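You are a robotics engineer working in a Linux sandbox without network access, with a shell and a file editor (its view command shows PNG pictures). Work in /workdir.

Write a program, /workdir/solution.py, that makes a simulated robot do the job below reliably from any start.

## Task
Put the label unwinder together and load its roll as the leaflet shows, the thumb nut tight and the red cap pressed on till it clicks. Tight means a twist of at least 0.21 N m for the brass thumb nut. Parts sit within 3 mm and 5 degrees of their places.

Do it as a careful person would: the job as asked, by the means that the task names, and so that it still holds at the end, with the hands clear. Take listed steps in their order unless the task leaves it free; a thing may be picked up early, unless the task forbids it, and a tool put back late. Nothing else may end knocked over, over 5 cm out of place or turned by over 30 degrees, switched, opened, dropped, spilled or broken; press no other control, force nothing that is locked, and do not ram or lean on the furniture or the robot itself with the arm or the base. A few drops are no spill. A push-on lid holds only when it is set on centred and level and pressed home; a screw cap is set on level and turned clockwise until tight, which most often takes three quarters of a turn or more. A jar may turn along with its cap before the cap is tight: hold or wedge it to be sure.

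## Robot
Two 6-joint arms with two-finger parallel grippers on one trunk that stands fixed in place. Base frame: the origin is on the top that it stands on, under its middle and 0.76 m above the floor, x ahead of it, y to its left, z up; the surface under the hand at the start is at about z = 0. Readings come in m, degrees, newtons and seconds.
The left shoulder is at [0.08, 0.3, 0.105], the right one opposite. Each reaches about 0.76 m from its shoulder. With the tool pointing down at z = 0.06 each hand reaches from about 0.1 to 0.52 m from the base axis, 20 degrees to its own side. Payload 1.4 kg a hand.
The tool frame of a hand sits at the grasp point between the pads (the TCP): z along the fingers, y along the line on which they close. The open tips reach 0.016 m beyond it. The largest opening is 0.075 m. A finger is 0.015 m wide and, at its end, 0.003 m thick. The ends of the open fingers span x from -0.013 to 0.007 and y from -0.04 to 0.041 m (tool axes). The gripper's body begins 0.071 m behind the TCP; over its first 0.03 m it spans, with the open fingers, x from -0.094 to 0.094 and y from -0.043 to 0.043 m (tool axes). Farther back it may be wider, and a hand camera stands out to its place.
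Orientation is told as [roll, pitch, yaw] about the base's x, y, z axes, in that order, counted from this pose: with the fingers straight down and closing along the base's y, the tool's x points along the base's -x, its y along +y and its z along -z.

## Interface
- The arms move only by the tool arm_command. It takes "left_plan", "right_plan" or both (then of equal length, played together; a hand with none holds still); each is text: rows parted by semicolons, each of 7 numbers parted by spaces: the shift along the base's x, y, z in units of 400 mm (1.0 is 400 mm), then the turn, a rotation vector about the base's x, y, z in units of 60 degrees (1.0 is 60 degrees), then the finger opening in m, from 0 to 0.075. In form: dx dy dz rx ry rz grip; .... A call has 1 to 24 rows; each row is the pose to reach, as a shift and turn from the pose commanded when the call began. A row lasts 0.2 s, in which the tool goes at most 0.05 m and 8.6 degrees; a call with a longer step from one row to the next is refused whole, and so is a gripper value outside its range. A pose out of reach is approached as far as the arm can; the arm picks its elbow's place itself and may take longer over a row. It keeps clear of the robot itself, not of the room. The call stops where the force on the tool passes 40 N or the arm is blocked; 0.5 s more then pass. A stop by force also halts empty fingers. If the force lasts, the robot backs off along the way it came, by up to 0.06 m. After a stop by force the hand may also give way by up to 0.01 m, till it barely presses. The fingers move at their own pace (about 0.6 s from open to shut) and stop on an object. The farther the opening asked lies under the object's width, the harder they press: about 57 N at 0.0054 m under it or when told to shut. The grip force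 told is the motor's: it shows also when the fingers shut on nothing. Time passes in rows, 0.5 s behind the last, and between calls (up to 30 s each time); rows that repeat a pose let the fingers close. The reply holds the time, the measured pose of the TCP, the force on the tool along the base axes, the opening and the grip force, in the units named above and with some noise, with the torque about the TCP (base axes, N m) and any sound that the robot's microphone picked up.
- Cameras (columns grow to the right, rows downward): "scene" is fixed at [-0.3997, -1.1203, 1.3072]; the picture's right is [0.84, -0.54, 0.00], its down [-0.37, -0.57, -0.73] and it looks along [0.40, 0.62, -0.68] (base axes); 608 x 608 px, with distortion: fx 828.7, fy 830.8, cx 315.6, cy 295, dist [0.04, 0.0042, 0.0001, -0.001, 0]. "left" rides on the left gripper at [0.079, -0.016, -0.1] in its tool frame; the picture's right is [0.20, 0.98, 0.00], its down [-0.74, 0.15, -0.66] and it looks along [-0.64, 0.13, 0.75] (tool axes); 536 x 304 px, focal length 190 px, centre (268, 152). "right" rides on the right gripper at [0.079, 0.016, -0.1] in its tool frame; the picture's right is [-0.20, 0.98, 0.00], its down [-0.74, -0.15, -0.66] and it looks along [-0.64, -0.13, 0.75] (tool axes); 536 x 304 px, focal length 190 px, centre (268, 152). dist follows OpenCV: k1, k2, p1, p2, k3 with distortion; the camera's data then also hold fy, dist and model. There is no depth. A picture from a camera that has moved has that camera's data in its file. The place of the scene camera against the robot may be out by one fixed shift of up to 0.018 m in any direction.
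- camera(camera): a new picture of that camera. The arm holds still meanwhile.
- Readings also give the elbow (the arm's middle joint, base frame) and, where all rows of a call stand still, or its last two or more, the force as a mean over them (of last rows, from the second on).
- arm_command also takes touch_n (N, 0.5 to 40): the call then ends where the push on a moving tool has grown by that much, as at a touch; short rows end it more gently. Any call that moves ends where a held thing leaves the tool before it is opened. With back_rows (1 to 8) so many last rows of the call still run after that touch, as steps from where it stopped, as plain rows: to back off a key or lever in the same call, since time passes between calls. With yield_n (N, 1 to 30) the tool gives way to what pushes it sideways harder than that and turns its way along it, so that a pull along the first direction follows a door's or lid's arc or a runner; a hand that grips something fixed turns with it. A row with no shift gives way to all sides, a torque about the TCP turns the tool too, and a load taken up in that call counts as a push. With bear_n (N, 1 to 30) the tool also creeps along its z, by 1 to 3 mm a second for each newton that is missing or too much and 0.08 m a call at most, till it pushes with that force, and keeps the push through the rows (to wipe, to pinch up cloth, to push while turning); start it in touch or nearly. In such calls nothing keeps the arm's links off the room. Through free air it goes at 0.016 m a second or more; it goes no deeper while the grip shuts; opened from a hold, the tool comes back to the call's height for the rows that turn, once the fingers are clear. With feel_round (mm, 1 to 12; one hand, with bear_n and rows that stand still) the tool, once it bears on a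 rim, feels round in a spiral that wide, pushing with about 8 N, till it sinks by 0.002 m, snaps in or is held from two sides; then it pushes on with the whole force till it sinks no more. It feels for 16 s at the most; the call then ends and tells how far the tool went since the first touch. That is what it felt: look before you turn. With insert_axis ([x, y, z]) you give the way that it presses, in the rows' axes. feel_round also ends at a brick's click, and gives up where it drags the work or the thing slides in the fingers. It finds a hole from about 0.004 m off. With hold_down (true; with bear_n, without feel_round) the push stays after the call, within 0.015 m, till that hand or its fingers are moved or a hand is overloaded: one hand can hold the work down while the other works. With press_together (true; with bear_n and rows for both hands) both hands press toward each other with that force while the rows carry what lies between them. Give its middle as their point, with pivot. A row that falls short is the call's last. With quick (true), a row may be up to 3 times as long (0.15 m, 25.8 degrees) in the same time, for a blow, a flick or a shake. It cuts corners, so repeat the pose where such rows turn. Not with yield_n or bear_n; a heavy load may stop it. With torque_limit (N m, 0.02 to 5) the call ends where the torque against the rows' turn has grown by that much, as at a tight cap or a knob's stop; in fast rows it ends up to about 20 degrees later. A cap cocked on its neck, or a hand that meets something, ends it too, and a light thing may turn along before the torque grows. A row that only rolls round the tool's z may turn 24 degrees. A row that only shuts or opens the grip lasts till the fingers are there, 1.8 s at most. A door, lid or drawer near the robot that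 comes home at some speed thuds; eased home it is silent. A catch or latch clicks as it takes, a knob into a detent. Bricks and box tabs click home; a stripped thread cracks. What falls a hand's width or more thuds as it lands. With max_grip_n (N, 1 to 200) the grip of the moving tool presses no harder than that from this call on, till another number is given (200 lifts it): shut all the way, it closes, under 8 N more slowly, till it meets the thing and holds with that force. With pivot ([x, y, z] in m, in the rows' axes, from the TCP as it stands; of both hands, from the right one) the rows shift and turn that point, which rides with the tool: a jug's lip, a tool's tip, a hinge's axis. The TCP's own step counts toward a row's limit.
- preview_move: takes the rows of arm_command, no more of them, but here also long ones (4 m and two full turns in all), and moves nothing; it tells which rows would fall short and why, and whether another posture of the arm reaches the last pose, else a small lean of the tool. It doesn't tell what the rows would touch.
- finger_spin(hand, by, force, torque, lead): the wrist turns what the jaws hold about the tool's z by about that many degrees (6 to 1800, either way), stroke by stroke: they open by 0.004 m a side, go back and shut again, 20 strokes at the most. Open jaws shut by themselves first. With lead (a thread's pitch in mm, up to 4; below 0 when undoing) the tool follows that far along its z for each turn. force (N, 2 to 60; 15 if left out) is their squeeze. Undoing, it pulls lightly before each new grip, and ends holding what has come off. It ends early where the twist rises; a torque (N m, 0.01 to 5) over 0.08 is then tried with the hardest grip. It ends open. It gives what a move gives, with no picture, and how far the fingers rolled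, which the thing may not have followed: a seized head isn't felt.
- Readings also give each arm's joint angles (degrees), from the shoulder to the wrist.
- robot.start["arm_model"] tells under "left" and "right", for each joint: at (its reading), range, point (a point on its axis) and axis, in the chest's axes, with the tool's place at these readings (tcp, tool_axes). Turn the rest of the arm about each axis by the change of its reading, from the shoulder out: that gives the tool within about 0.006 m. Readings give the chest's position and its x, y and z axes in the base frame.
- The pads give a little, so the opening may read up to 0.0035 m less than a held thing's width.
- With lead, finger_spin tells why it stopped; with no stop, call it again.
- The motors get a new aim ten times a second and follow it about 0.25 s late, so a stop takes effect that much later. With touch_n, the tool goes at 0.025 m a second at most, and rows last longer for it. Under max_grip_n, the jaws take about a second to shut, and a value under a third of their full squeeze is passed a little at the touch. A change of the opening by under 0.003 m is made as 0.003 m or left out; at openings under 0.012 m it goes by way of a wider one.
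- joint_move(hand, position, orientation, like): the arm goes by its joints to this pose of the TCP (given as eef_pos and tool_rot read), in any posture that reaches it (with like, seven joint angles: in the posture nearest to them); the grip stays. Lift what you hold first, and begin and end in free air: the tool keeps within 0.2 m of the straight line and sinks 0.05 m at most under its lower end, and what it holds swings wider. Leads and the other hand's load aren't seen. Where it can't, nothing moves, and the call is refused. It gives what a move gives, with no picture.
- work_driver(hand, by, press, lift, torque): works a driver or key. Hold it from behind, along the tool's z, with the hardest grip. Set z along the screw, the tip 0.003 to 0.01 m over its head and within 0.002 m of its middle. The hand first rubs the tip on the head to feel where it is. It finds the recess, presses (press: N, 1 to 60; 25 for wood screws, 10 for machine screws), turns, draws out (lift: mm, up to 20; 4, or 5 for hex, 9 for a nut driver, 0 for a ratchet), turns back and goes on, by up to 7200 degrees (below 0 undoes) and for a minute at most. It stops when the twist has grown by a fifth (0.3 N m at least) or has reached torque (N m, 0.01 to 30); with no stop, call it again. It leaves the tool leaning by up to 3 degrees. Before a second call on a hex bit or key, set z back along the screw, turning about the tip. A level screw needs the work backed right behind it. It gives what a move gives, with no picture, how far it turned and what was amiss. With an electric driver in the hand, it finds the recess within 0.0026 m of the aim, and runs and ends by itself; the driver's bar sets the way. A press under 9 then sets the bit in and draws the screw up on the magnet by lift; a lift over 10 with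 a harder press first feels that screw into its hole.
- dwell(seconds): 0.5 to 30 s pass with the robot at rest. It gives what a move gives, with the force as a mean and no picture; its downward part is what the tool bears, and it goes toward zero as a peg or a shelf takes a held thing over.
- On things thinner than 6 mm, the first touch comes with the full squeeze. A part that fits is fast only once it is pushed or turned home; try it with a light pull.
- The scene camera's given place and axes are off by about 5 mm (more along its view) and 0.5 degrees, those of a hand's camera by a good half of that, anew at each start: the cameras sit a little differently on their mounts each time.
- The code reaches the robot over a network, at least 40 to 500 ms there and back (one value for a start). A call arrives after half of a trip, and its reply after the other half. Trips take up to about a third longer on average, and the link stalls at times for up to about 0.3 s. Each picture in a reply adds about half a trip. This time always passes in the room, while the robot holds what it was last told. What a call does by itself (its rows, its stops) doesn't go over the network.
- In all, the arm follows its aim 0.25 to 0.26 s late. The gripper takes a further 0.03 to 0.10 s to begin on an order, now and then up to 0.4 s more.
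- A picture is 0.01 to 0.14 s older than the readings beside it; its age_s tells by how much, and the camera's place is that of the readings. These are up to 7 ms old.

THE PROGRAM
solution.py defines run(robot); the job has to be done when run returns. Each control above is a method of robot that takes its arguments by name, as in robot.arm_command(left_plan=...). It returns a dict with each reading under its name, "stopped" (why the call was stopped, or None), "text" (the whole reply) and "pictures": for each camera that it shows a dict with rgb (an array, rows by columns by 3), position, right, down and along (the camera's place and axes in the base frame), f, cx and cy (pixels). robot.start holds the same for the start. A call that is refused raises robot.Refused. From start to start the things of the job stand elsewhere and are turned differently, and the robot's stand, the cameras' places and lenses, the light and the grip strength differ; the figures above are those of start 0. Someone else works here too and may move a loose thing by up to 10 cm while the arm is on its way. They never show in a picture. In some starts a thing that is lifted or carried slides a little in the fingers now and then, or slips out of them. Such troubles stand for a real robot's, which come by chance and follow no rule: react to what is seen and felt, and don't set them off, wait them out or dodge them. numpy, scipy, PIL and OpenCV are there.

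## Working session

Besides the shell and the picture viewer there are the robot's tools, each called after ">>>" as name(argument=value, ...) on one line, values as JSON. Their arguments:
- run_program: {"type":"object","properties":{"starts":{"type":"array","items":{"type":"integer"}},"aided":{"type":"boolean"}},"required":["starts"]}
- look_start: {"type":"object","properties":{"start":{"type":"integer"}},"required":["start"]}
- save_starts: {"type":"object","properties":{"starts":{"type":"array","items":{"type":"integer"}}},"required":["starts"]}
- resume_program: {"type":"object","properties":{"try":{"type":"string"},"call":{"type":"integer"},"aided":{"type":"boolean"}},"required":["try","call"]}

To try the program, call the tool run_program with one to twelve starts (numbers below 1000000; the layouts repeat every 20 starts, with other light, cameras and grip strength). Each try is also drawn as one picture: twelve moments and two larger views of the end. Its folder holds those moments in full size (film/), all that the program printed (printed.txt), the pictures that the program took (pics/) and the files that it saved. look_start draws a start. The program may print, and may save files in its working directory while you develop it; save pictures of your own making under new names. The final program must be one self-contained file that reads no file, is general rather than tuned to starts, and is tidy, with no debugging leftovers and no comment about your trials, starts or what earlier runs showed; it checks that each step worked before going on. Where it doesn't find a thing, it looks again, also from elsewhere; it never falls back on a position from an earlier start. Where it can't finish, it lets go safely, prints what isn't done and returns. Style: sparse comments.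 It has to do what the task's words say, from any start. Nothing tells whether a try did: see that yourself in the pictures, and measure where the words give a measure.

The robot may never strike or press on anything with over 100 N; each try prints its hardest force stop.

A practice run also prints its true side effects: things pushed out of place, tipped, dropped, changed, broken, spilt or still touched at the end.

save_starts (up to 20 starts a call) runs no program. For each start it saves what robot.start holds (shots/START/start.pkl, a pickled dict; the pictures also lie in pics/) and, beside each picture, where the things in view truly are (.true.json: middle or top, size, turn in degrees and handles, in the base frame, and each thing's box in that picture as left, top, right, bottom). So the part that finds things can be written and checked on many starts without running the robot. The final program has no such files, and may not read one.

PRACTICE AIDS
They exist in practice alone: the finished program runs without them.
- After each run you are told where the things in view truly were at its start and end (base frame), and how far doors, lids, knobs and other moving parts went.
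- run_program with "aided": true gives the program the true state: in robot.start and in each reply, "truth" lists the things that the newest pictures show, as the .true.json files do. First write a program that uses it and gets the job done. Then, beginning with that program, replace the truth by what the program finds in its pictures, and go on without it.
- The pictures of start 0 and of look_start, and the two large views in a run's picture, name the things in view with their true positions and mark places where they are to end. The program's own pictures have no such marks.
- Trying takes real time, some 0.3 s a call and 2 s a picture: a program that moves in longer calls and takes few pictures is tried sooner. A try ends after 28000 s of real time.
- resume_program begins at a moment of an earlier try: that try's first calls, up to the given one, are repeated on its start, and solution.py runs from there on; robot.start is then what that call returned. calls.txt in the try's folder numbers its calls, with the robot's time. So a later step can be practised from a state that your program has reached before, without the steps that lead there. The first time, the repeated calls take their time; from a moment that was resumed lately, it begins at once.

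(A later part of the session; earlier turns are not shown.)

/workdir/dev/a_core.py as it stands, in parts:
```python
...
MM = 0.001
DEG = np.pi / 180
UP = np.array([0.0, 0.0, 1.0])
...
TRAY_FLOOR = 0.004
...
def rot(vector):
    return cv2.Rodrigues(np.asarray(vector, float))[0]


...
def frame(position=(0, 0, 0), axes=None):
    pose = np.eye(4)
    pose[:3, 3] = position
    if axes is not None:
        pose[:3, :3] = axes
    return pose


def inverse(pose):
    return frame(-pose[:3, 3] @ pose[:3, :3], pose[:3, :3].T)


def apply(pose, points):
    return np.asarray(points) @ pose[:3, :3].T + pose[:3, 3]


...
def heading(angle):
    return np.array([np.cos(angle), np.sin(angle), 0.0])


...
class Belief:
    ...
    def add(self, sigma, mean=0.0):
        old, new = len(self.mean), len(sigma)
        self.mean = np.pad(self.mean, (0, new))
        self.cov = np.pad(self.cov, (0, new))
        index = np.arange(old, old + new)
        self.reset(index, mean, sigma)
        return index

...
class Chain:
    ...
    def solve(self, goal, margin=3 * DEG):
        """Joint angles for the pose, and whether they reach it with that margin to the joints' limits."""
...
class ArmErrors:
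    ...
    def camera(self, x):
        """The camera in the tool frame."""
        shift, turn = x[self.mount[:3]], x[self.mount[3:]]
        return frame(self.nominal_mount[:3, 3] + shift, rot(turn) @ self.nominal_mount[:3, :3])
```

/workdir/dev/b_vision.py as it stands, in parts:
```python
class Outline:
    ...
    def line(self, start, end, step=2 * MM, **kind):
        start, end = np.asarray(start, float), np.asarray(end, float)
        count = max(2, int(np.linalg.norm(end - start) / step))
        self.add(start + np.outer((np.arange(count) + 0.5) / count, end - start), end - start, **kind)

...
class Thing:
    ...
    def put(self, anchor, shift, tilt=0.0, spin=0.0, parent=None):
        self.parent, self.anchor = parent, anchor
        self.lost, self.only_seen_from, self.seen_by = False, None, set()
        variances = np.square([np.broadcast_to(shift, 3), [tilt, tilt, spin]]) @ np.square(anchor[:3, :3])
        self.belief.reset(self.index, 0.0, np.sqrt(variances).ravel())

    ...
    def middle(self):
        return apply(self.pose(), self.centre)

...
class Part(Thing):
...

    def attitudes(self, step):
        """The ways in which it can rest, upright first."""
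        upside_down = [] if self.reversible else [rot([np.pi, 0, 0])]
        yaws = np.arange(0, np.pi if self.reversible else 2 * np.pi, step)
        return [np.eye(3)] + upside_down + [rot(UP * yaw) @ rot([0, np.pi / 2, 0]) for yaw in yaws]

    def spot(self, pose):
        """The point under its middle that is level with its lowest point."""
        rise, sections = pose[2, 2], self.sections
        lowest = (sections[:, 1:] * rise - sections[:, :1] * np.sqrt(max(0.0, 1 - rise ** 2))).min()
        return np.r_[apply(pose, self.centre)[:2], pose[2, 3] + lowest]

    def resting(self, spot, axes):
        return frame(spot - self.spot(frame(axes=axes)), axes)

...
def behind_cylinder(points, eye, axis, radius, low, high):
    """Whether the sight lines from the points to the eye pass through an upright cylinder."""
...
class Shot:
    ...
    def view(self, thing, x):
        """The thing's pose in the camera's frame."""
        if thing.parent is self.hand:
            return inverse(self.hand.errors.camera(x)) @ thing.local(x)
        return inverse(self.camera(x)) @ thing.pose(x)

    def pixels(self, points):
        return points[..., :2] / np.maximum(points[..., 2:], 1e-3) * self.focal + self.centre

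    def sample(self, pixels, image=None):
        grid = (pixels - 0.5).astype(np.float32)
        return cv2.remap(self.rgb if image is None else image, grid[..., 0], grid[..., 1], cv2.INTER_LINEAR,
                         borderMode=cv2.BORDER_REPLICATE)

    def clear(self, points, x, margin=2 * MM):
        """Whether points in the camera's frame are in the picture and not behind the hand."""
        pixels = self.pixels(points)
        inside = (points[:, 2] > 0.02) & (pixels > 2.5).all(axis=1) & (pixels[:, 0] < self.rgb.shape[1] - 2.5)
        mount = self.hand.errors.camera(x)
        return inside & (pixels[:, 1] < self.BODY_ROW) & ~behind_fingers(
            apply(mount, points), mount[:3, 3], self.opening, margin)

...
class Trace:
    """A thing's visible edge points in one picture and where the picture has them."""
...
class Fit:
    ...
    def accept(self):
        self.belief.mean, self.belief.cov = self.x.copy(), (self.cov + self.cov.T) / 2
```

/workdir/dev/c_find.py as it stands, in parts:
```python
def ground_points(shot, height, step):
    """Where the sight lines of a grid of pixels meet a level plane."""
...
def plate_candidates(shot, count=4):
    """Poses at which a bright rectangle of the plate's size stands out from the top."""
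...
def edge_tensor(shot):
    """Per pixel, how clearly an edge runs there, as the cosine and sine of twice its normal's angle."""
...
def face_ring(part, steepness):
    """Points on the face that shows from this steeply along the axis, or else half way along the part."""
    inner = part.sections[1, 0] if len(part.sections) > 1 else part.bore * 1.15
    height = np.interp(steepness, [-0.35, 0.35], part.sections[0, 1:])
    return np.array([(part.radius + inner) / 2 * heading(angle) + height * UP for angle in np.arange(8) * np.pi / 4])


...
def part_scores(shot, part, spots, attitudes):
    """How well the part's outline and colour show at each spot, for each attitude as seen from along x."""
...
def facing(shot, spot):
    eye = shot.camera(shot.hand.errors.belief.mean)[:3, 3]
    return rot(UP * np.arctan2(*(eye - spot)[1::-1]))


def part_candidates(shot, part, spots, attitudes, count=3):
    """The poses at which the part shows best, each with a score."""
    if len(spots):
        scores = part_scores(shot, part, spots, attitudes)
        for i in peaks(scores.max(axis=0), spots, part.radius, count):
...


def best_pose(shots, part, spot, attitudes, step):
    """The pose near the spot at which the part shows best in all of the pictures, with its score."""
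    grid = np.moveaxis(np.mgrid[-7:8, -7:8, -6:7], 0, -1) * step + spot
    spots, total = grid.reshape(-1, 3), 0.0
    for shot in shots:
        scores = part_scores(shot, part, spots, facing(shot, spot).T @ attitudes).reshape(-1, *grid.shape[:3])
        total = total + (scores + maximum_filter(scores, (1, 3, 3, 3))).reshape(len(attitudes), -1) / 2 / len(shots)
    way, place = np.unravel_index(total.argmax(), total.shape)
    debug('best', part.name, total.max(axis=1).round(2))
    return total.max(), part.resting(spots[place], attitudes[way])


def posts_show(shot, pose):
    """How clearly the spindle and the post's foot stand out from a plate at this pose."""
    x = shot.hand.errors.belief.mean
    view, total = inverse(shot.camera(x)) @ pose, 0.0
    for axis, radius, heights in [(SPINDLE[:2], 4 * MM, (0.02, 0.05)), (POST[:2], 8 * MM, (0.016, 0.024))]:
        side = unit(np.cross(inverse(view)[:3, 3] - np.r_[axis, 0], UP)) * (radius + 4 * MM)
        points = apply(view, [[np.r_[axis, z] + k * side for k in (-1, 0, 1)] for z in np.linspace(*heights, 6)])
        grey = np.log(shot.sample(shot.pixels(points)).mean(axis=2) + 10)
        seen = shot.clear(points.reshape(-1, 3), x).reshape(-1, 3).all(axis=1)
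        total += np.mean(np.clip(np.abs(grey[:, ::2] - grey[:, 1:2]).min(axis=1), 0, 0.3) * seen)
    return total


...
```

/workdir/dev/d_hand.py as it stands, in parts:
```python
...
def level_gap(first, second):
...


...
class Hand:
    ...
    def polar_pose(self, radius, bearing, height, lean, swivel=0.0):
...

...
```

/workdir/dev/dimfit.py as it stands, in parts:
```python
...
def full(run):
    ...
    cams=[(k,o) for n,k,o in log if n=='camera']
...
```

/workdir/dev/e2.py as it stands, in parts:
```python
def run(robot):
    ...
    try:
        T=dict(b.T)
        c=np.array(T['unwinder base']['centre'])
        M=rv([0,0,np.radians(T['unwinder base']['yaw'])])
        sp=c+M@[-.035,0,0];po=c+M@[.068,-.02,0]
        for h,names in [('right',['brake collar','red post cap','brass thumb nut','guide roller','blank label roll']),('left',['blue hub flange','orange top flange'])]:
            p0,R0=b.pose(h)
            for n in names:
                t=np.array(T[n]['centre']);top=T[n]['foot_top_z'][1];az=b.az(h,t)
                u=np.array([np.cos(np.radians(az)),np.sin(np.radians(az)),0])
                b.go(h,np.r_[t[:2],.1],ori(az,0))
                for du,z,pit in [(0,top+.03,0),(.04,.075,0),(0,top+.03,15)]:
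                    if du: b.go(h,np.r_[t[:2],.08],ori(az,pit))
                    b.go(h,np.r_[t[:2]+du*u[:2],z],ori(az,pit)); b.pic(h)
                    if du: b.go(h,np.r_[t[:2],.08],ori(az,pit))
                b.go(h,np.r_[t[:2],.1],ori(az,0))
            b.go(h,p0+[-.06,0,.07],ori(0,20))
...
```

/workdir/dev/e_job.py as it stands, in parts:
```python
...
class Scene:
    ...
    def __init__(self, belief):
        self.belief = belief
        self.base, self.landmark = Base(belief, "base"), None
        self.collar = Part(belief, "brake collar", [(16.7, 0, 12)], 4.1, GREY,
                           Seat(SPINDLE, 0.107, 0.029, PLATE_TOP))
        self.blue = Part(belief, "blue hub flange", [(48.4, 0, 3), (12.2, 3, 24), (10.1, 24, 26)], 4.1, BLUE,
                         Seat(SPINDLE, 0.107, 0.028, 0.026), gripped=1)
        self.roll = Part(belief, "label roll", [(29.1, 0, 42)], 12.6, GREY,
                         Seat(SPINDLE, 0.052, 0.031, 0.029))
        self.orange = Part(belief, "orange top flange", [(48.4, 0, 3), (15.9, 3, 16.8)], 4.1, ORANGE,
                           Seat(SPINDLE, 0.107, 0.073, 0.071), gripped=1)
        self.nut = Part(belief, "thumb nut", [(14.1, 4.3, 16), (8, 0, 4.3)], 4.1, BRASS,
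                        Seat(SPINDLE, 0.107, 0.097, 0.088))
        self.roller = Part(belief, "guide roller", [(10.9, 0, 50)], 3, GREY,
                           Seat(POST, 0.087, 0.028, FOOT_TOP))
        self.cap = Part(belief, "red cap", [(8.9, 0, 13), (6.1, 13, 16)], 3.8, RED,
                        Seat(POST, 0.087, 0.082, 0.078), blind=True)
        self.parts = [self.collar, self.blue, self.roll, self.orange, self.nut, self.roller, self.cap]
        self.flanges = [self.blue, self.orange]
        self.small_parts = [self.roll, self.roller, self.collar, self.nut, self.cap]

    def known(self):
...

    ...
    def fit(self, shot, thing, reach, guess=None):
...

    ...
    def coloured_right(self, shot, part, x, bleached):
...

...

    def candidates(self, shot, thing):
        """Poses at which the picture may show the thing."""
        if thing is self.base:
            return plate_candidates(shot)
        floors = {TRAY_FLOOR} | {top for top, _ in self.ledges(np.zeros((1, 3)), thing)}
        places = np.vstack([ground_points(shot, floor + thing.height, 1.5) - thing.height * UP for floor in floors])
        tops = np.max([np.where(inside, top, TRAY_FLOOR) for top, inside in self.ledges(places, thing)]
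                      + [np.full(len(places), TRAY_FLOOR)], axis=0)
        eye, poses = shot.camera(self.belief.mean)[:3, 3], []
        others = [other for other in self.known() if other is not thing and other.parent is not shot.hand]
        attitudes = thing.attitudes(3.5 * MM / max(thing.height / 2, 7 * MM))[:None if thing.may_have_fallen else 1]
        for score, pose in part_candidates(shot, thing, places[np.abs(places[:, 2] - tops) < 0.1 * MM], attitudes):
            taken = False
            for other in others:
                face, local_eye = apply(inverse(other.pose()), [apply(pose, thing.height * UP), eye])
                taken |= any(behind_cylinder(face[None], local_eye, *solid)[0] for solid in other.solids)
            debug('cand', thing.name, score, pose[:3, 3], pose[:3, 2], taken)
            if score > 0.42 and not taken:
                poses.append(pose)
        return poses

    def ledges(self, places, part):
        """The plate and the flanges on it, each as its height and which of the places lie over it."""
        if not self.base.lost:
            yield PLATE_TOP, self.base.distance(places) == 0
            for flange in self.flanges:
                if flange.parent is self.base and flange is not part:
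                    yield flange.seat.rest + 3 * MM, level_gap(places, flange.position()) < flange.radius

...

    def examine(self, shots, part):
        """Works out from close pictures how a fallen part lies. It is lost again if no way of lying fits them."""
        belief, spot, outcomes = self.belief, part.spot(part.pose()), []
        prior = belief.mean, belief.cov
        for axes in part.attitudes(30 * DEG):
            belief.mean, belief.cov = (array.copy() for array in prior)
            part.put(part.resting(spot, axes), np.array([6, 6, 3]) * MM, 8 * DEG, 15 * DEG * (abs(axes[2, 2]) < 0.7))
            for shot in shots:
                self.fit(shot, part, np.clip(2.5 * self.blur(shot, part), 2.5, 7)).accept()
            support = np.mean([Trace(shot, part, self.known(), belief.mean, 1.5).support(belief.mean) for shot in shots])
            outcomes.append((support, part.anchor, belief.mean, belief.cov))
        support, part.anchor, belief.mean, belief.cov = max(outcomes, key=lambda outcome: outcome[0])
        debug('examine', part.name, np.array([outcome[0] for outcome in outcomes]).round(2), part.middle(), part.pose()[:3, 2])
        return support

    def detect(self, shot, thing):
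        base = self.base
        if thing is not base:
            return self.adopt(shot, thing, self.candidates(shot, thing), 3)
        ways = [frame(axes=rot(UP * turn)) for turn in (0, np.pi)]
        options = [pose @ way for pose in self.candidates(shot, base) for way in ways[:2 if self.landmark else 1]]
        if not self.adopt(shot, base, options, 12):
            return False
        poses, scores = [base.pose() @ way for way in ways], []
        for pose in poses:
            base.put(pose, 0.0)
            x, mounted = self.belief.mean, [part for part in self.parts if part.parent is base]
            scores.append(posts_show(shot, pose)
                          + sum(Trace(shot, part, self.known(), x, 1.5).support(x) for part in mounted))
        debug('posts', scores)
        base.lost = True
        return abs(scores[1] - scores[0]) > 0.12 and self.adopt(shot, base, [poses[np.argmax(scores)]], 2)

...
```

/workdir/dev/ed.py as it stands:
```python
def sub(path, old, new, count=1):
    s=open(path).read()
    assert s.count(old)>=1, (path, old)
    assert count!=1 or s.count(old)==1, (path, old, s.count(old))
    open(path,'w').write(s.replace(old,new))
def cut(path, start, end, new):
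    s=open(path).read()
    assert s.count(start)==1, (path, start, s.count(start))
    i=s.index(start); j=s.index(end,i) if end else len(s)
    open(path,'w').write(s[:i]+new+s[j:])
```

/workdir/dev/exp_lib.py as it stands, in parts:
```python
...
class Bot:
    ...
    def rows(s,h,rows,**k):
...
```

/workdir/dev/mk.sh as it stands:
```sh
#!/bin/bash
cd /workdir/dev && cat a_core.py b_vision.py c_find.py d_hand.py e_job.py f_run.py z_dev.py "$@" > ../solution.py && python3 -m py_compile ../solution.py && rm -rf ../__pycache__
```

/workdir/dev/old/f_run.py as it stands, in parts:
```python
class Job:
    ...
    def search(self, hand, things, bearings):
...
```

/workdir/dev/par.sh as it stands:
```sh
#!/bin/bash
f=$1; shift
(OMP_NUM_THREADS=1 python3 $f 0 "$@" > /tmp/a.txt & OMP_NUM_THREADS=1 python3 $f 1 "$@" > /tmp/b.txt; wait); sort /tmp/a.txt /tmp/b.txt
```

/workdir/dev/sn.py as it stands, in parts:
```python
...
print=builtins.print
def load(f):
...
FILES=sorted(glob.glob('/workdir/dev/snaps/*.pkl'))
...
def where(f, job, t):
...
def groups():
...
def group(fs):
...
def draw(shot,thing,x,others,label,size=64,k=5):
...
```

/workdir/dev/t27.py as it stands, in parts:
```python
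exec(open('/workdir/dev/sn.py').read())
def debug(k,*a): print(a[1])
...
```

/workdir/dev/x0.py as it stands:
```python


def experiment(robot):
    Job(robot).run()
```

View /tmp/v.png

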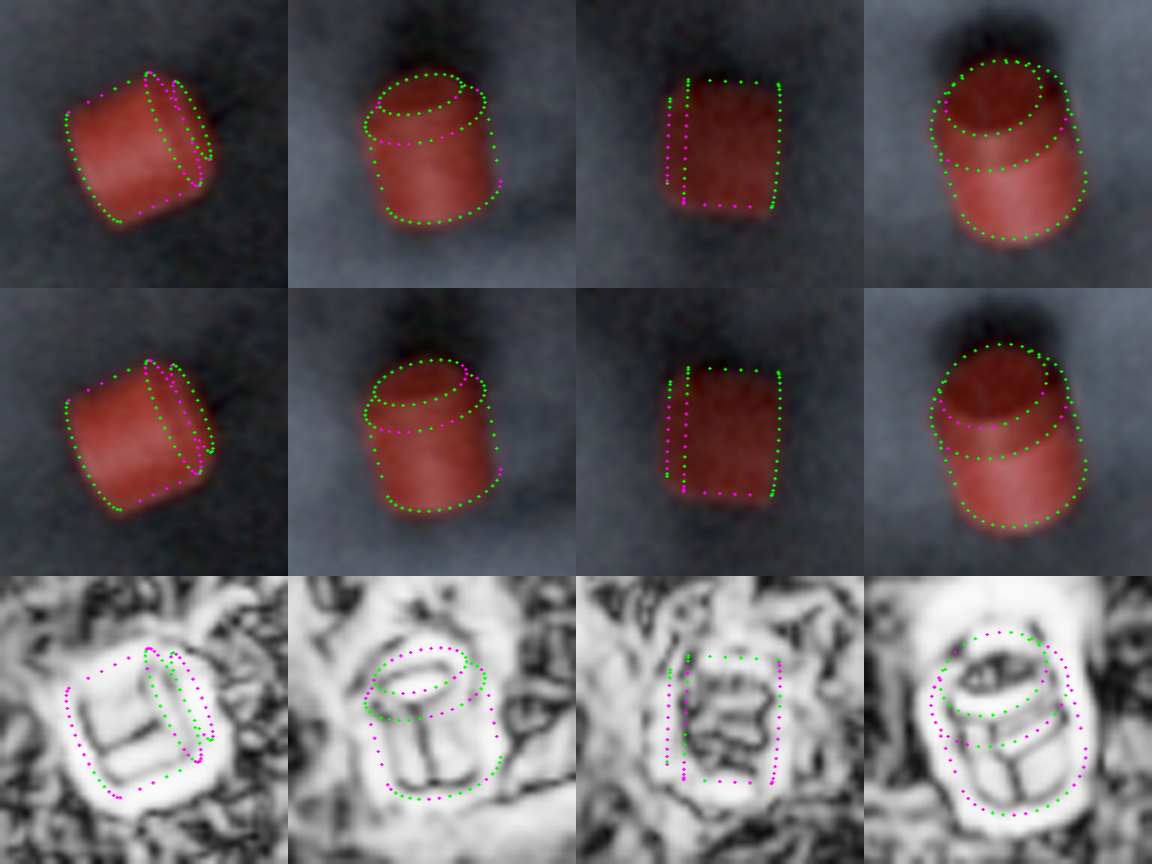

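```bash
cd /workdir/dev && python3 - <<'E'
from ed import *
cut('c_find.py','def best_pose','def posts_show','''def best_poses(shots, part, spot, attitudes, step):
    """For each attitude, the pose near the spot at which the part shows best in all pictures, with its score."""
    grid = np.moveaxis(np.mgrid[-7:8, -7:8, -6:7], 0, -1) * step + spot
    spots, total = grid.reshape(-1, 3), 0.0
    for shot in shots:
        scores = part_scores(shot, part, spots, facing(shot, spot).T @ attitudes).reshape(-1, *grid.shape[:3])
        total = total + (scores + maximum_filter(scores, (1, 3, 3, 3))).reshape(len(attitudes), -1) / 2 / len(shots)
    return [(scores.max(), part.resting(spots[scores.argmax()], axes)) for scores, axes in zip(total, attitudes)]


''')
sub('e_job.py','(6.1, 13, 16)','(6.1, 15.5, 16)')
cut('e_job.py','    def examine','    def detect','''    def examine(self, shots, part):
        """Works out from close pictures how a fallen part lies. Returns how well they bear that out."""
        belief, outcomes = self.belief, []
        prior = belief.mean, belief.cov
        leaning = [rot(heading(angle) * 20 * DEG) for angle in np.arange(6) * np.pi / 3]
        for score, pose in best_poses(shots, part, part.spot(part.pose()), part.attitudes(2.5 * MM) + leaning, MM):
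            belief.mean, belief.cov = (array.copy() for array in prior)
            part.put(pose, 3 * MM, 4 * DEG, 6 * DEG * (abs(pose[2, 2]) < 0.7))
            for shot in shots:
                self.fit(shot, part, 2.3).accept()
            support = np.mean([Trace(shot, part, self.known(), belief.mean, 1.5).support(belief.mean) for shot in shots])
            debug('way', score, support, part.pose())
            outcomes.append((score + support, pose, belief.mean, belief.cov))
        rating, part.anchor, belief.mean, belief.cov = max(outcomes, key=lambda outcome: outcome[0])
        debug('examine', part.name, rating, part.middle(), part.pose()[:3, 2])
        return rating

''')
sub('b_vision.py','''    def attitudes(self, step):
        """The ways in which it can rest, upright first."""''','''    def attitudes(self, spacing):
        """The ways in which it can rest, upright first. From one to the next its ends shift by the spacing."""''')
sub('b_vision.py','2 * np.pi, step)','2 * np.pi, spacing / max(self.height / 2, 0.7 * self.radius))')
E
./mk.sh x0.py; cat > t26.py <<'E'
exec(open('/workdir/dev/sn.py').read())
out=[]
def debug(kind,*a):
    if kind=='way': out.append(a)
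rng=np.random.default_rng(0)
for key,fs in list(groups().items())[int(sys.argv[1])::2]:
    if len(sys.argv)>2 and key[2] not in sys.argv[2:]: continue
    job,shots,part,t=group(fs)
    if not t: continue
    w=where(fs[-1],job,t) if key[1]!='u' else part.middle(); floor=0.014 if t['foot_top_z'][0]>.01 else .004; t0=time.time()
    part.put(frame(np.r_[w[:2]+rng.normal(0,.002,2),floor]),.01); out.clear(); job.scene.examine(shots,part); n=1 if part.reversible else 2
    best=lambda o: '%.2f+%.2f'%max(o,key=lambda a:a[0]+a[1])[:2] if o else ''
    tilt=round(np.arccos(part.pose()[2,2])/DEG); bad=abs(tilt-t['tilt'])>10
    print(key[2],key[0],key[1],t['tilt'],'->',tilt,best(out[:1]),best(out[1:n]),best(out[n:-6]),best(out[-6:]),'%.0fs'%(time.time()-t0),'WRONG' if bad else '')
E
./par.sh t26.py | grep -v "t1[49] u.*s $\|t[38] u.*s $"
```

```text
cap t1 d0 180 -> 179 0.53+0.76 0.83+0.77 0.43+0.55 0.50+0.58 11s 
cap t1 u 0 -> 0 0.74+0.88 0.42+0.82 0.46+0.53 0.62+0.88 10s 
cap t10 d0 0 -> 0 0.80+0.90 0.45+0.82 0.43+0.57 0.68+0.90 9s 
cap t10 u 0 -> 0 0.75+0.86 0.45+0.76 0.49+0.60 0.62+0.88 9s 
cap t14 d0 0 -> 1 0.79+0.93 0.43+0.85 0.41+0.61 0.65+0.93 11s 
cap t14 u 0 -> 91 0.04+0.11 0.02+0.10 0.03+0.16 0.03+0.15 9s WRONG
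cap t15 d0 0 -> 0 0.75+0.86 0.42+0.75 0.45+0.59 0.60+0.86 9s 
cap t15 u 0 -> 0 0.76+0.91 0.45+0.78 0.45+0.60 0.63+0.91 9s 
cap t17 d0 90 -> 88 0.60+0.58 0.34+0.59 0.47+0.84 0.56+0.56 8s 
cap t17 u 0 -> 1 0.74+0.75 0.43+0.68 0.43+0.55 0.64+0.77 9s 
cap t19 d0 180 -> 180 0.56+0.77 0.84+0.78 0.41+0.57 0.54+0.56 11s 
cap t3 d0 0 -> 0 0.75+0.88 0.46+0.80 0.45+0.60 0.66+0.89 10s 
cap t8 d0 0 -> 0 0.79+0.87 0.44+0.81 0.39+0.60 0.66+0.89 9s 
collar t1 d0 0 -> 1 0.64+0.81  0.19+0.29 0.46+0.81 8s 
collar t14 d0 0 -> 2 0.70+0.82  0.21+0.35 0.52+0.82 7s 
collar t15 d0 0 -> 1 0.74+0.88  0.23+0.32 0.55+0.88 7s 
collar t15 u 0 -> 0 0.06+0.64  0.19+0.30 0.10+0.92 5s 
collar t17 d0 0 -> 0 0.70+0.83  0.22+0.33 0.51+0.83 7s 
collar t17 u 0 -> 1 0.87+0.85  0.28+0.31 0.71+0.85 7s 
collar t19 d0 0 -> 2 0.77+0.91  0.24+0.25 0.62+0.91 7s 
collar t3 d0 27 -> 26 0.44+0.73  0.17+0.34 0.61+0.72 9s 
collar t8 d0 0 -> 1 0.74+0.84  0.22+0.26 0.58+0.84 7s 
nut t1 d0 0 -> 1 0.73+0.68 0.55+0.30 0.28+0.44 0.67+0.70 12s 
nut t1 u 0 -> 2 0.80+0.85 0.55+0.59 0.32+0.40 0.74+0.84 11s 
nut t10 u 0 -> 2 0.73+0.78 0.55+0.53 0.25+0.44 0.70+0.79 11s 
nut t14 d0 180 -> 180 0.77+0.48 0.77+0.69 0.30+0.45 0.61+0.57 12s 
nut t15 d0 0 -> 1 0.81+0.90 0.58+0.60 0.24+0.48 0.71+0.90 10s 
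nut t15 d2 180 -> 179 0.82+0.63 0.75+0.70 0.30+0.47 0.76+0.67 10s 
nut t15 u 0 -> 1 0.83+0.90 0.63+0.63 0.25+0.45 0.67+0.93 10s 
nut t17 d0 0 -> 1 0.79+0.87 0.55+0.61 0.24+0.41 0.75+0.85 10s 
nut t17 d1 180 -> 7 0.67+0.51 0.63+0.50 0.26+0.37 0.57+0.54 10s WRONG
nut t17 u 0 -> 2 0.78+0.90 0.55+0.60 0.27+0.46 0.71+0.89 10s 
nut t19 d0 180 -> 4 0.75+0.71 0.73+0.62 0.29+0.39 0.68+0.69 11s WRONG
nut t3 d0 0 -> 2 0.78+0.76 0.55+0.50 0.26+0.40 0.75+0.75 12s 
nut t8 d0 180 -> 179 0.72+0.55 0.69+0.64 0.26+0.42 0.66+0.61 10s 
roller t15 d0 90 -> 91 0.07+0.24  0.61+0.76 0.18+0.32 12s 
roller t15 u 0 -> 0 0.58+0.80  0.10+0.34 0.34+0.46 12s 
roller t17 d0 0 -> 0 0.71+0.83  0.24+0.34 0.30+0.56 12s 
roller t17 d3 90 -> 90 0.10+0.26  0.40+0.79 0.14+0.28 12s 
roller t17 u 0 -> 0 0.69+0.74  0.13+0.28 0.37+0.55 12s 
roller t19 d0 90 -> 90 0.11+0.32  0.63+0.74 0.14+0.26 14s 
roller t3 d0 0 -> 0 0.73+0.84  0.17+0.23 0.38+0.46 12s 
roller t3 d2 90 -> 91 0.07+0.24  0.54+0.72 0.15+0.22 13s 
roller t8 d0 90 -> 90 0.11+0.22  0.62+0.54 0.10+0.28 13s 
```

```bash
cd /workdir/dev && cat > t27.py <<'E'
exec(open('/workdir/dev/sn.py').read())
G=groups(); rows=[]
for k in [('t15','u','collar'),('t14','u','cap')]:
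    job,shots,part,t=group(G[k]); print(k,t['centre'],part.middle(),part.lost)
    for s in shots:
        c=np.median(s.sample(s.pixels(apply(s.view(part,job.belief.mean),face_ring(part,1))[None]))[0],axis=0); print(c,np.log((c[[0,2]]+5)/(c[1]+5)))
    rows.append(np.hstack([draw(s,part,job.belief.mean,job.scene.known(),'',64,3) for s in shots]))
cv2.imwrite('/tmp/v.png',np.vstack(rows))
E
python3 t27.py
```

```text
('t15', 'u', 'collar') [0.258, -0.427, 0.01] [ 0.24930881 -0.43376334  0.0108046 ] False
[26.643555 21.843262 21.806152] [ 0.16451961 -0.00138343]
[23.799805 23.5      23.705078] [0.01046456 0.00716995]
[45.40674  38.73291  37.890137] [ 0.14202394 -0.019459  ]
[55.964355 23.594727 22.609375] [ 0.7570671  -0.03506695]
('t14', 'u', 'cap') [0.335, -0.338, 0.012] [ 0.32105762 -0.38339592  0.01248306] True
[78.86963  84.15332  94.714355] [-0.061094    0.11195204]
[47.646484 51.473633 59.609375] [-0.07017437  0.13458565]
[68.74707  75.94043  82.984375] [-0.09307217  0.08344575]
[ 87.58203   92.728516 105.02734 ] [-0.05409828  0.11853552]
```

```bash
cd /workdir/dev && python3 - <<'E'
from ed import *
sub('e_job.py','outcomes.append((score + support, pose,','outcomes.append((score + support + 0.2 * (pose[2, 2] < 0.7), pose,')
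cut('e_job.py','    def candidates','    def ledges','''    def candidates(self, shot, thing, fallen=False):
        """Poses at which the picture may show the thing."""
        if thing is self.base:
            return plate_candidates(shot)
        floors = {TRAY_FLOOR} | {top for top, _ in self.ledges(np.zeros((1, 3)), thing)}
        height = min(thing.height, thing.radius) if fallen else thing.height
        spots = np.vstack([ground_points(shot, floor + height, 2 if fallen else 1.5) for floor in floors]) - height * UP
        tops = np.max([np.where(inside, top, TRAY_FLOOR) for top, inside in self.ledges(spots, thing)]
                      + [np.full(len(spots), TRAY_FLOOR)], axis=0)
        eye, poses = shot.camera(self.belief.mean)[:3, 3], []
        spots = spots[(np.abs(spots[:, 2] - tops) < 0.1 * MM)
                      & (np.linalg.norm(spots - eye, axis=1) < (0.4 if fallen else 0.55))]
        others = [other for other in self.known() if other is not thing and other.parent is not shot.hand]
        attitudes = thing.attitudes(4 * MM) if fallen else [np.eye(3)]
        for score, pose in part_candidates(shot, thing, spots, attitudes, 5 if fallen else 3):
            taken = False
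            for other in others:
                face, local_eye = apply(inverse(other.pose()), [apply(pose, thing.height * UP), eye])
                taken |= any(behind_cylinder(face[None], local_eye, *solid)[0] for solid in other.solids)
            debug('cand', thing.name, score, pose[:3, 3], pose[:3, 2], taken)
            if score > (0.33 if fallen else 0.42) and not taken:
                poses.append(pose)
        return poses

''')
E
./mk.sh x0.py; cat >> sn.py <<'E'
def far_groups():
    if os.path.exists('/tmp/far.pkl'): return pickle.load(open('/tmp/far.pkl','rb'))
    out={}
    for f in FILES:
        a=os.path.basename(f)[:-4].split('_')
        if len(a)==4 and a[2]!='far': continue
        job,shot,part,t=load(f)
        if t and t['centre'][2]<.1: out.setdefault((a[0],a[-1],round(t['centre'][0],2),round(t['centre'][1],2),t['tilt']),[]).append(f)
    pickle.dump(out,open('/tmp/far.pkl','wb')); return out
E
cat > t28.py <<'E'
exec(open('/workdir/dev/sn.py').read())
sc={}
def debug(kind,*a):
    if kind=='cand': sc[tuple(a[2])]=a[1]
for key,fs in list(far_groups().items())[int(sys.argv[1])::2]:
    if len(fs)<3: continue
    fs=fs[:3]; job,shots,part,t=group(fs); w=where(fs[-1],job,t); part.lost=True; t0=time.time(); line=[]
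    for shot in shots[:2]:
        for pose in job.scene.candidates(shot,part,True):
            spot=part.spot(pose); x=job.belief.mean
            ss=[s for s in shots if s.clear(apply(inverse(s.camera(x)),[spot+.008*UP]),x)[0]]
            s,p=max(best_poses(ss,part,spot,[pose[:3,:3]],1.2*MM),key=lambda a:a[0])
            line.append('%s%.0f/%.0f(%d)'%('*' if level_gap(spot,w)<.012 else '',100*sc[tuple(pose[:3,3])],100*s,len(ss)))
        line.append('|')
    print(key[1],key[0],key[4],*line,'%.0fs'%(time.time()-t0))
E
python3 -c "exec(open('sn.py').read()); print(len(far_groups()))"; ./par.sh t28.py
```

```text
78
cap s13 87 *60/62(3) 53/40(3) 46/43(3) 45/40(3) 44/43(3) | *59/62(3) 49/40(3) 46/40(3) 45/35(3) | 8s
cap s15 180 *58/67(3) 45/13(3) 40/14(3) | *60/67(3) 43/31(3) 43/29(3) 42/32(3) 42/32(3) | 6s
cap s2 90 *63/64(3) 45/33(3) | *61/57(3) 58/49(2) 56/48(2) 53/44(2) | 5s
cap s7 180 *58/64(3) 51/24(3) 43/25(3) 37/19(3) | *72/64(3) 40/37(2) 39/32(3) | 5s
cap t14 0 *70/62(3) 45/41(3) 43/40(3) 43/34(3) 41/26(3) | *46/62(3) 45/43(3) 44/40(3) 44/42(3) 41/44(3) | 5s
collar s13 180 *60/68(3) 55/49(3) 51/41(3) 50/42(3) 42/42(3) | *72/67(3) 49/43(3) 46/58(3) 45/41(3) 43/37(3) | 6s
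collar s2 90 *58/66(3) 54/50(3) 52/41(3) 51/39(3) | *65/64(3) 54/62(2) 49/38(3) | 6s
collar s7 90 58/39(2) *51/58(3) 50/41(3) 44/38(3) 40/33(3) | 61/28(3) 50/41(3) *49/55(3) 44/33(3) 40/39(3) | 5s
collar t15 0 *73/77(1) 53/55(3) 49/45(3) | 51/47(3) 49/51(3) | 4s
nut s13 180 *82/85(3) 62/67(1) 48/41(3) 47/36(3) 45/44(3) | *80/85(3) 47/44(3) 41/39(3) 39/43(3) 39/32(3) | 6s
nut s15 180 *77/73(3) 58/59(3) 47/30(2) 47/34(2) | *65/73(3) 55/59(3) 47/29(2) 45/46(3) | 6s
nut s7 90 56/18(3) 39/24(3) 36/37(1) 36/27(3) 36/27(3) | *51/63(2) 40/22(3) 37/30(3) 36/22(3) 35/25(2) | 4s
roller s13 90 46/46(1) 42/37(1) 41/33(2) 39/26(3) 38/39(1) | *60/53(2) 55/39(2) 41/45(2) 41/25(2) | 10s
roller s15 90 *50/67(3) 50/41(3) 42/37(2) | *74/65(3) 51/32(3) *45/65(3) 45/16(3) | 8s
roller s2 90 *51/50(3) 47/41(3) 46/40(3) 46/41(3) | *62/56(3) 49/33(3) 47/40(3) 45/44(2) | 7s
roller s7 90 *42/42(3) 41/30(3) 38/35(2) | 46/30(3) 45/33(3) 44/40(2) 44/43(2) | 7s
roller s9 90 53/24(3) 48/26(3) 43/16(3) | 41/30(2) 39/19(3) 38/21(3) | 6sTraceback (most recent call last):
  File "/workdir/dev/t28.py", line 12, in <module>
    s,p=max(best_poses(ss,part,spot,[pose[:3,:3]],1.2*MM),key=lambda a:a[0])
            ~~~~~~~~~~^^^^^^^^^^^^^^^^^^^^^^^^^^^^^^^^^^^
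  File "<string>", line 657, in best_poses
TypeError: 'float' object is not iterable
```

```bash
cd /workdir/dev && cat > t28.py <<'E'
exec(open('/workdir/dev/sn.py').read())
sc={}
def debug(kind,*a):
    if kind=='cand': sc[tuple(a[2])]=a[1]
res=[]
for key,fs in list(far_groups().items())[int(sys.argv[1])::2]:
    if len(fs)<3: continue
    fs=fs[:4]; job,shots,part,t=group(fs); w=where(fs[-1],job,t); B=job.belief; prior=B.mean.copy(),B.cov.copy()
    for shot in shots[:3]:
        part.lost=True; B.mean,B.cov=(a.copy() for a in prior)
        for pose in job.scene.candidates(shot,part,True):
            B.mean,B.cov=(a.copy() for a in prior)
            spot=part.spot(pose); x=B.mean
            ss=[s for s in shots if s.clear(apply(inverse(s.camera(x)),[spot+.008*UP]),x)[0]]
            if len(ss)<2: continue
            s,p=best_poses(ss,part,spot,[pose[:3,:3]],1*MM)[0]
            part.put(p,3*MM,4*DEG,10*DEG*(abs(p[2,2])<.7))
            for q in ss: job.scene.fit(q,part,2.3).accept()
            sup=np.mean([Trace(q,part,job.scene.known(),B.mean,1.5).support(B.mean) for q in ss])
            col=np.mean([job.scene.coloured_right(q,part,B.mean,False) for q in ss])
            ring=spot+np.array([heading(a) for a in np.arange(32)*np.pi/16])*(np.hypot(part.radius,part.height/2)+.012)
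            busy=np.mean([(np.linalg.norm(q.sample(q.pixels(apply(inverse(q.camera(x)),ring[None])),edge_tensor(q)),axis=-1)>.6).mean() for q in ss])
            true=level_gap(spot,w)<.012
            res.append((key,true,s,sup,col,busy,part.spot(part.pose()),len(ss),draw(shot,part,B.mean,[],'%s %s %.2f'%(key[0],key[1],s+sup),48,3)))
pickle.dump(res,open('/tmp/res%s.pkl'%sys.argv[1],'wb'))
E
./par.sh t28.py; cat > t29.py <<'E'
import pickle,numpy as np,cv2
R=pickle.load(open('/tmp/res0.pkl','rb'))+pickle.load(open('/tmp/res1.pkl','rb'))
seen=set(); ims=[]
for true in (True,False):
  for r in sorted([r for r in R if r[1]==true],key=lambda r:-(r[2]+r[3])):
    k=(r[0],)if true else (r[0],tuple(r[6][:2].round(2)))
    if k in seen or (not true and len(ims)>=18): continue
    seen.add(k); print('T' if true else 'F',r[0][0],r[0][1],r[0][4],'%.2f+%.2f=%.2f col %.1f busy %.2f'%(r[2],r[3],r[2]+r[3],r[4],r[5]),(r[6]*1e3).round(),r[7])
    if not true: ims.append(r[8])
cv2.imwrite('/tmp/v.png',np.vstack([np.hstack(ims[i:i+9]) for i in (0,9)]))
E
python3 t29.py
```

```text
T s13 collar 180 0.66+0.95=1.61 col 1.0 busy 0.20 [ 249. -164.   -1.] 4
T s13 nut 180 0.85+0.70=1.55 col 1.0 busy 0.17 [  83. -130.   -2.] 3
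T s2 collar 90 0.66+0.86=1.52 col 1.0 busy 0.23 [ 318. -254.   -2.] 4
T s15 roller 90 0.65+0.80=1.46 col 1.0 busy 0.28 [ 387. -256.    2.] 4
T s13 cap 87 0.62+0.82=1.45 col 1.0 busy 0.27 [ 238. -149.    1.] 4
T s7 cap 180 0.65+0.78=1.43 col 0.5 busy 0.07 [ 267. -202.   -0.] 4
T s7 nut 90 0.55+0.87=1.42 col 1.0 busy 0.34 [262.  -6.  14.] 3
T s15 nut 180 0.73+0.68=1.41 col 0.2 busy 0.09 [ 323. -270.   -3.] 4
T s15 cap 180 0.65+0.76=1.40 col 0.2 busy 0.29 [ 273. -214.   15.] 4
T s13 roller 90 0.51+0.87=1.39 col 1.0 busy 0.16 [ 334. -174.   -1.] 3
T s7 collar 90 0.59+0.79=1.38 col 1.0 busy 0.31 [ 292. -167.   -2.] 4
T s2 cap 90 0.65+0.70=1.35 col 1.0 busy 0.26 [ 377. -394.    2.] 4
T s2 roller 90 0.52+0.78=1.30 col 1.0 busy 0.16 [ 322. -239.   -0.] 4
T t14 cap 0 0.61+0.58=1.20 col 0.3 busy 0.43 [215. -90.   6.] 3
T s9 roller 90 0.46+0.67=1.13 col 1.0 busy 0.18 [ 350. -175.   -2.] 3
T s7 roller 90 0.41+0.62=1.03 col 1.0 busy 0.17 [302. -94.  -2.] 4
F s7 cap 180 0.52+0.78=1.30 col 0.5 busy 0.20 [ 263. -204.   -0.] 4
F t8 collar 0 0.51+0.60=1.11 col 1.0 busy 0.43 [220.  64.  -8.] 3
F s13 cap 87 0.45+0.65=1.10 col 0.0 busy 0.34 [ 310. -188.    4.] 4
F s13 collar 180 0.55+0.53=1.08 col 1.0 busy 0.41 [ 337. -174.   -4.] 4
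F t8 collar 0 0.41+0.60=1.01 col 1.0 busy 0.20 [ 334. -173.  -12.] 3
F s13 collar 180 0.49+0.51=1.00 col 1.0 busy 0.32 [ 329. -177.    7.] 4
F s13 nut 180 0.44+0.54=0.98 col 0.0 busy 0.26 [103. -65.  -5.] 3
F s7 nut 90 0.47+0.51=0.98 col 0.7 busy 0.24 [252. -10.  12.] 3
F s2 collar 90 0.42+0.55=0.98 col 0.8 busy 0.47 [ 453. -196.   11.] 4
F s15 nut 180 0.47+0.50=0.98 col 0.0 busy 0.13 [ 276. -209.    4.] 4
F s13 cap 87 0.43+0.54=0.97 col 1.0 busy 0.26 [ 227. -155.  -12.] 4
F t14 cap 0 0.39+0.58=0.97 col 0.0 busy 0.42 [49. 46.  4.] 3
F s2 collar 90 0.41+0.56=0.97 col 0.7 busy 0.39 [ 467. -197.   19.] 3
F s13 nut 180 0.44+0.52=0.96 col 0.0 busy 0.29 [102. -56.  -8.] 3
F s15 nut 180 0.56+0.40=0.96 col 0.0 busy 0.24 [ 246. -429.    3.] 4
F s2 collar 90 0.50+0.45=0.95 col 1.0 busy 0.34 [ 324. -207.   -1.] 3
F s13 cap 87 0.41+0.52=0.94 col 0.0 busy 0.57 [ 326. -177.    7.] 4
F s13 nut 180 0.39+0.55=0.93 col 0.0 busy 0.42 [103. -86.  -8.] 3
```

View /tmp/v.png

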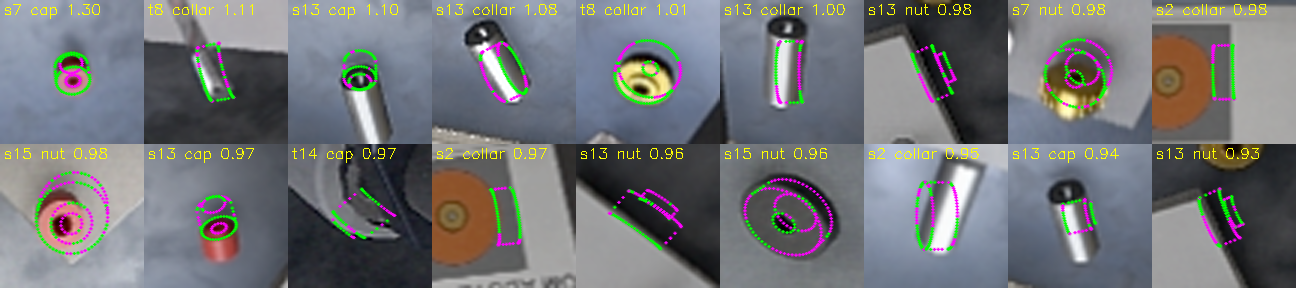

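```bash
cd /workdir/dev && cat > t30.py <<'E'
exec(open('/workdir/dev/sn.py').read())
import re
job,shot,part,t=load(FILES[0]); R=job.right
tab={}
for f in ('prev1.pkl','prev2.pkl'):
    radii,out=pickle.load(open('/workdir/dev/'+f,'rb'))
    for z,lean,sw,text in out:
        m=re.search(r'short: row (\d+)',text)
        if not m: ok_text=text
        k=int(m.group(1))-2 if m else len(radii)-1
        def cam(r):
            read=R.polar_pose(r,0,z,lean*DEG,sw*DEG); c=(read@R.errors.nominal_mount)[:3,3]-R.chain.root
            return np.hypot(np.hypot(*c[:2]),max(c[2]-.105,0))>.096 and R.chain.solve(read,4*DEG)[1]
        j=next((i for i,r in enumerate(radii) if not cam(r)),len(radii))-1
        if lean>=0: tab.setdefault((lean,z),{})[sw]='%3s/%-3s'%(int(radii[k]*1e3) if k>=0 else '-',int(radii[j]*1e3) if j>=0 else '-')
sws=[-80,-60,-40,-30,0,30,40,60,80,85]; print('         ',*['%7d'%s for s in sws])
for k in sorted(tab): print('%3d %.3f'%k,*[tab[k].get(s,' '*7) for s in sws])
print(globals().get('ok_text'))
E
python3 t30.py
```

```text
              -80     -60     -40     -30       0      30      40      60      80      85
  0 0.025         121/79           86/142 163/177 156/170         121/128         128/79 
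  0 0.035 126/42           91/119         154/168         133/154         126/84         
  0 0.050         121/65           86/128 156/163 149/163         121/114         128/65 
  0 0.055 126/35           91/105         147/161         126/147         126/63         
  0 0.075 126/56           91/70          133/147         105/126         119/56         
  0 0.080         114/65           86/86  128/142 121/135         114/65          121/65 
  0 0.095 112/77           91/56          105/112          91/56          112/77         
  0 0.120 112/112 107/100  91/91   86/86   84/84   86/86   91/91  107/100 105/112 107/114
  0 0.145 119/161          98/140          91/133          98/140         119/161        
  0 0.150         114/163         107/149 100/149 107/149         114/163         128/184
 12 0.025         128/65          114/149 191/198 170/184         128/121         128/65 
 12 0.050         128/65          100/149 177/191 163/184         128/114         135/65 
 12 0.080         121/65           93/121 163/177 142/163         121/72          121/79 
 12 0.120         107/93           79/72  100/65   86/72          107/93          114/121
 12 0.150         100/135          79/107  72/100  79/107         100/135         135/184
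 25 0.025         135/65          114/156 206/213 177/198         135/107         135/65 
 25 0.050         135/65          114/156 206/213 184/198         142/107         135/79 
 25 0.080         128/79          100/149 191/206 163/191         128/79          128/100
 25 0.120         100/107          79/79  149/177  79/156         100/107         121/156
 25 0.150         114/142          79/93   65/72   79/93          114/142         163/-  
every row is in reach
```

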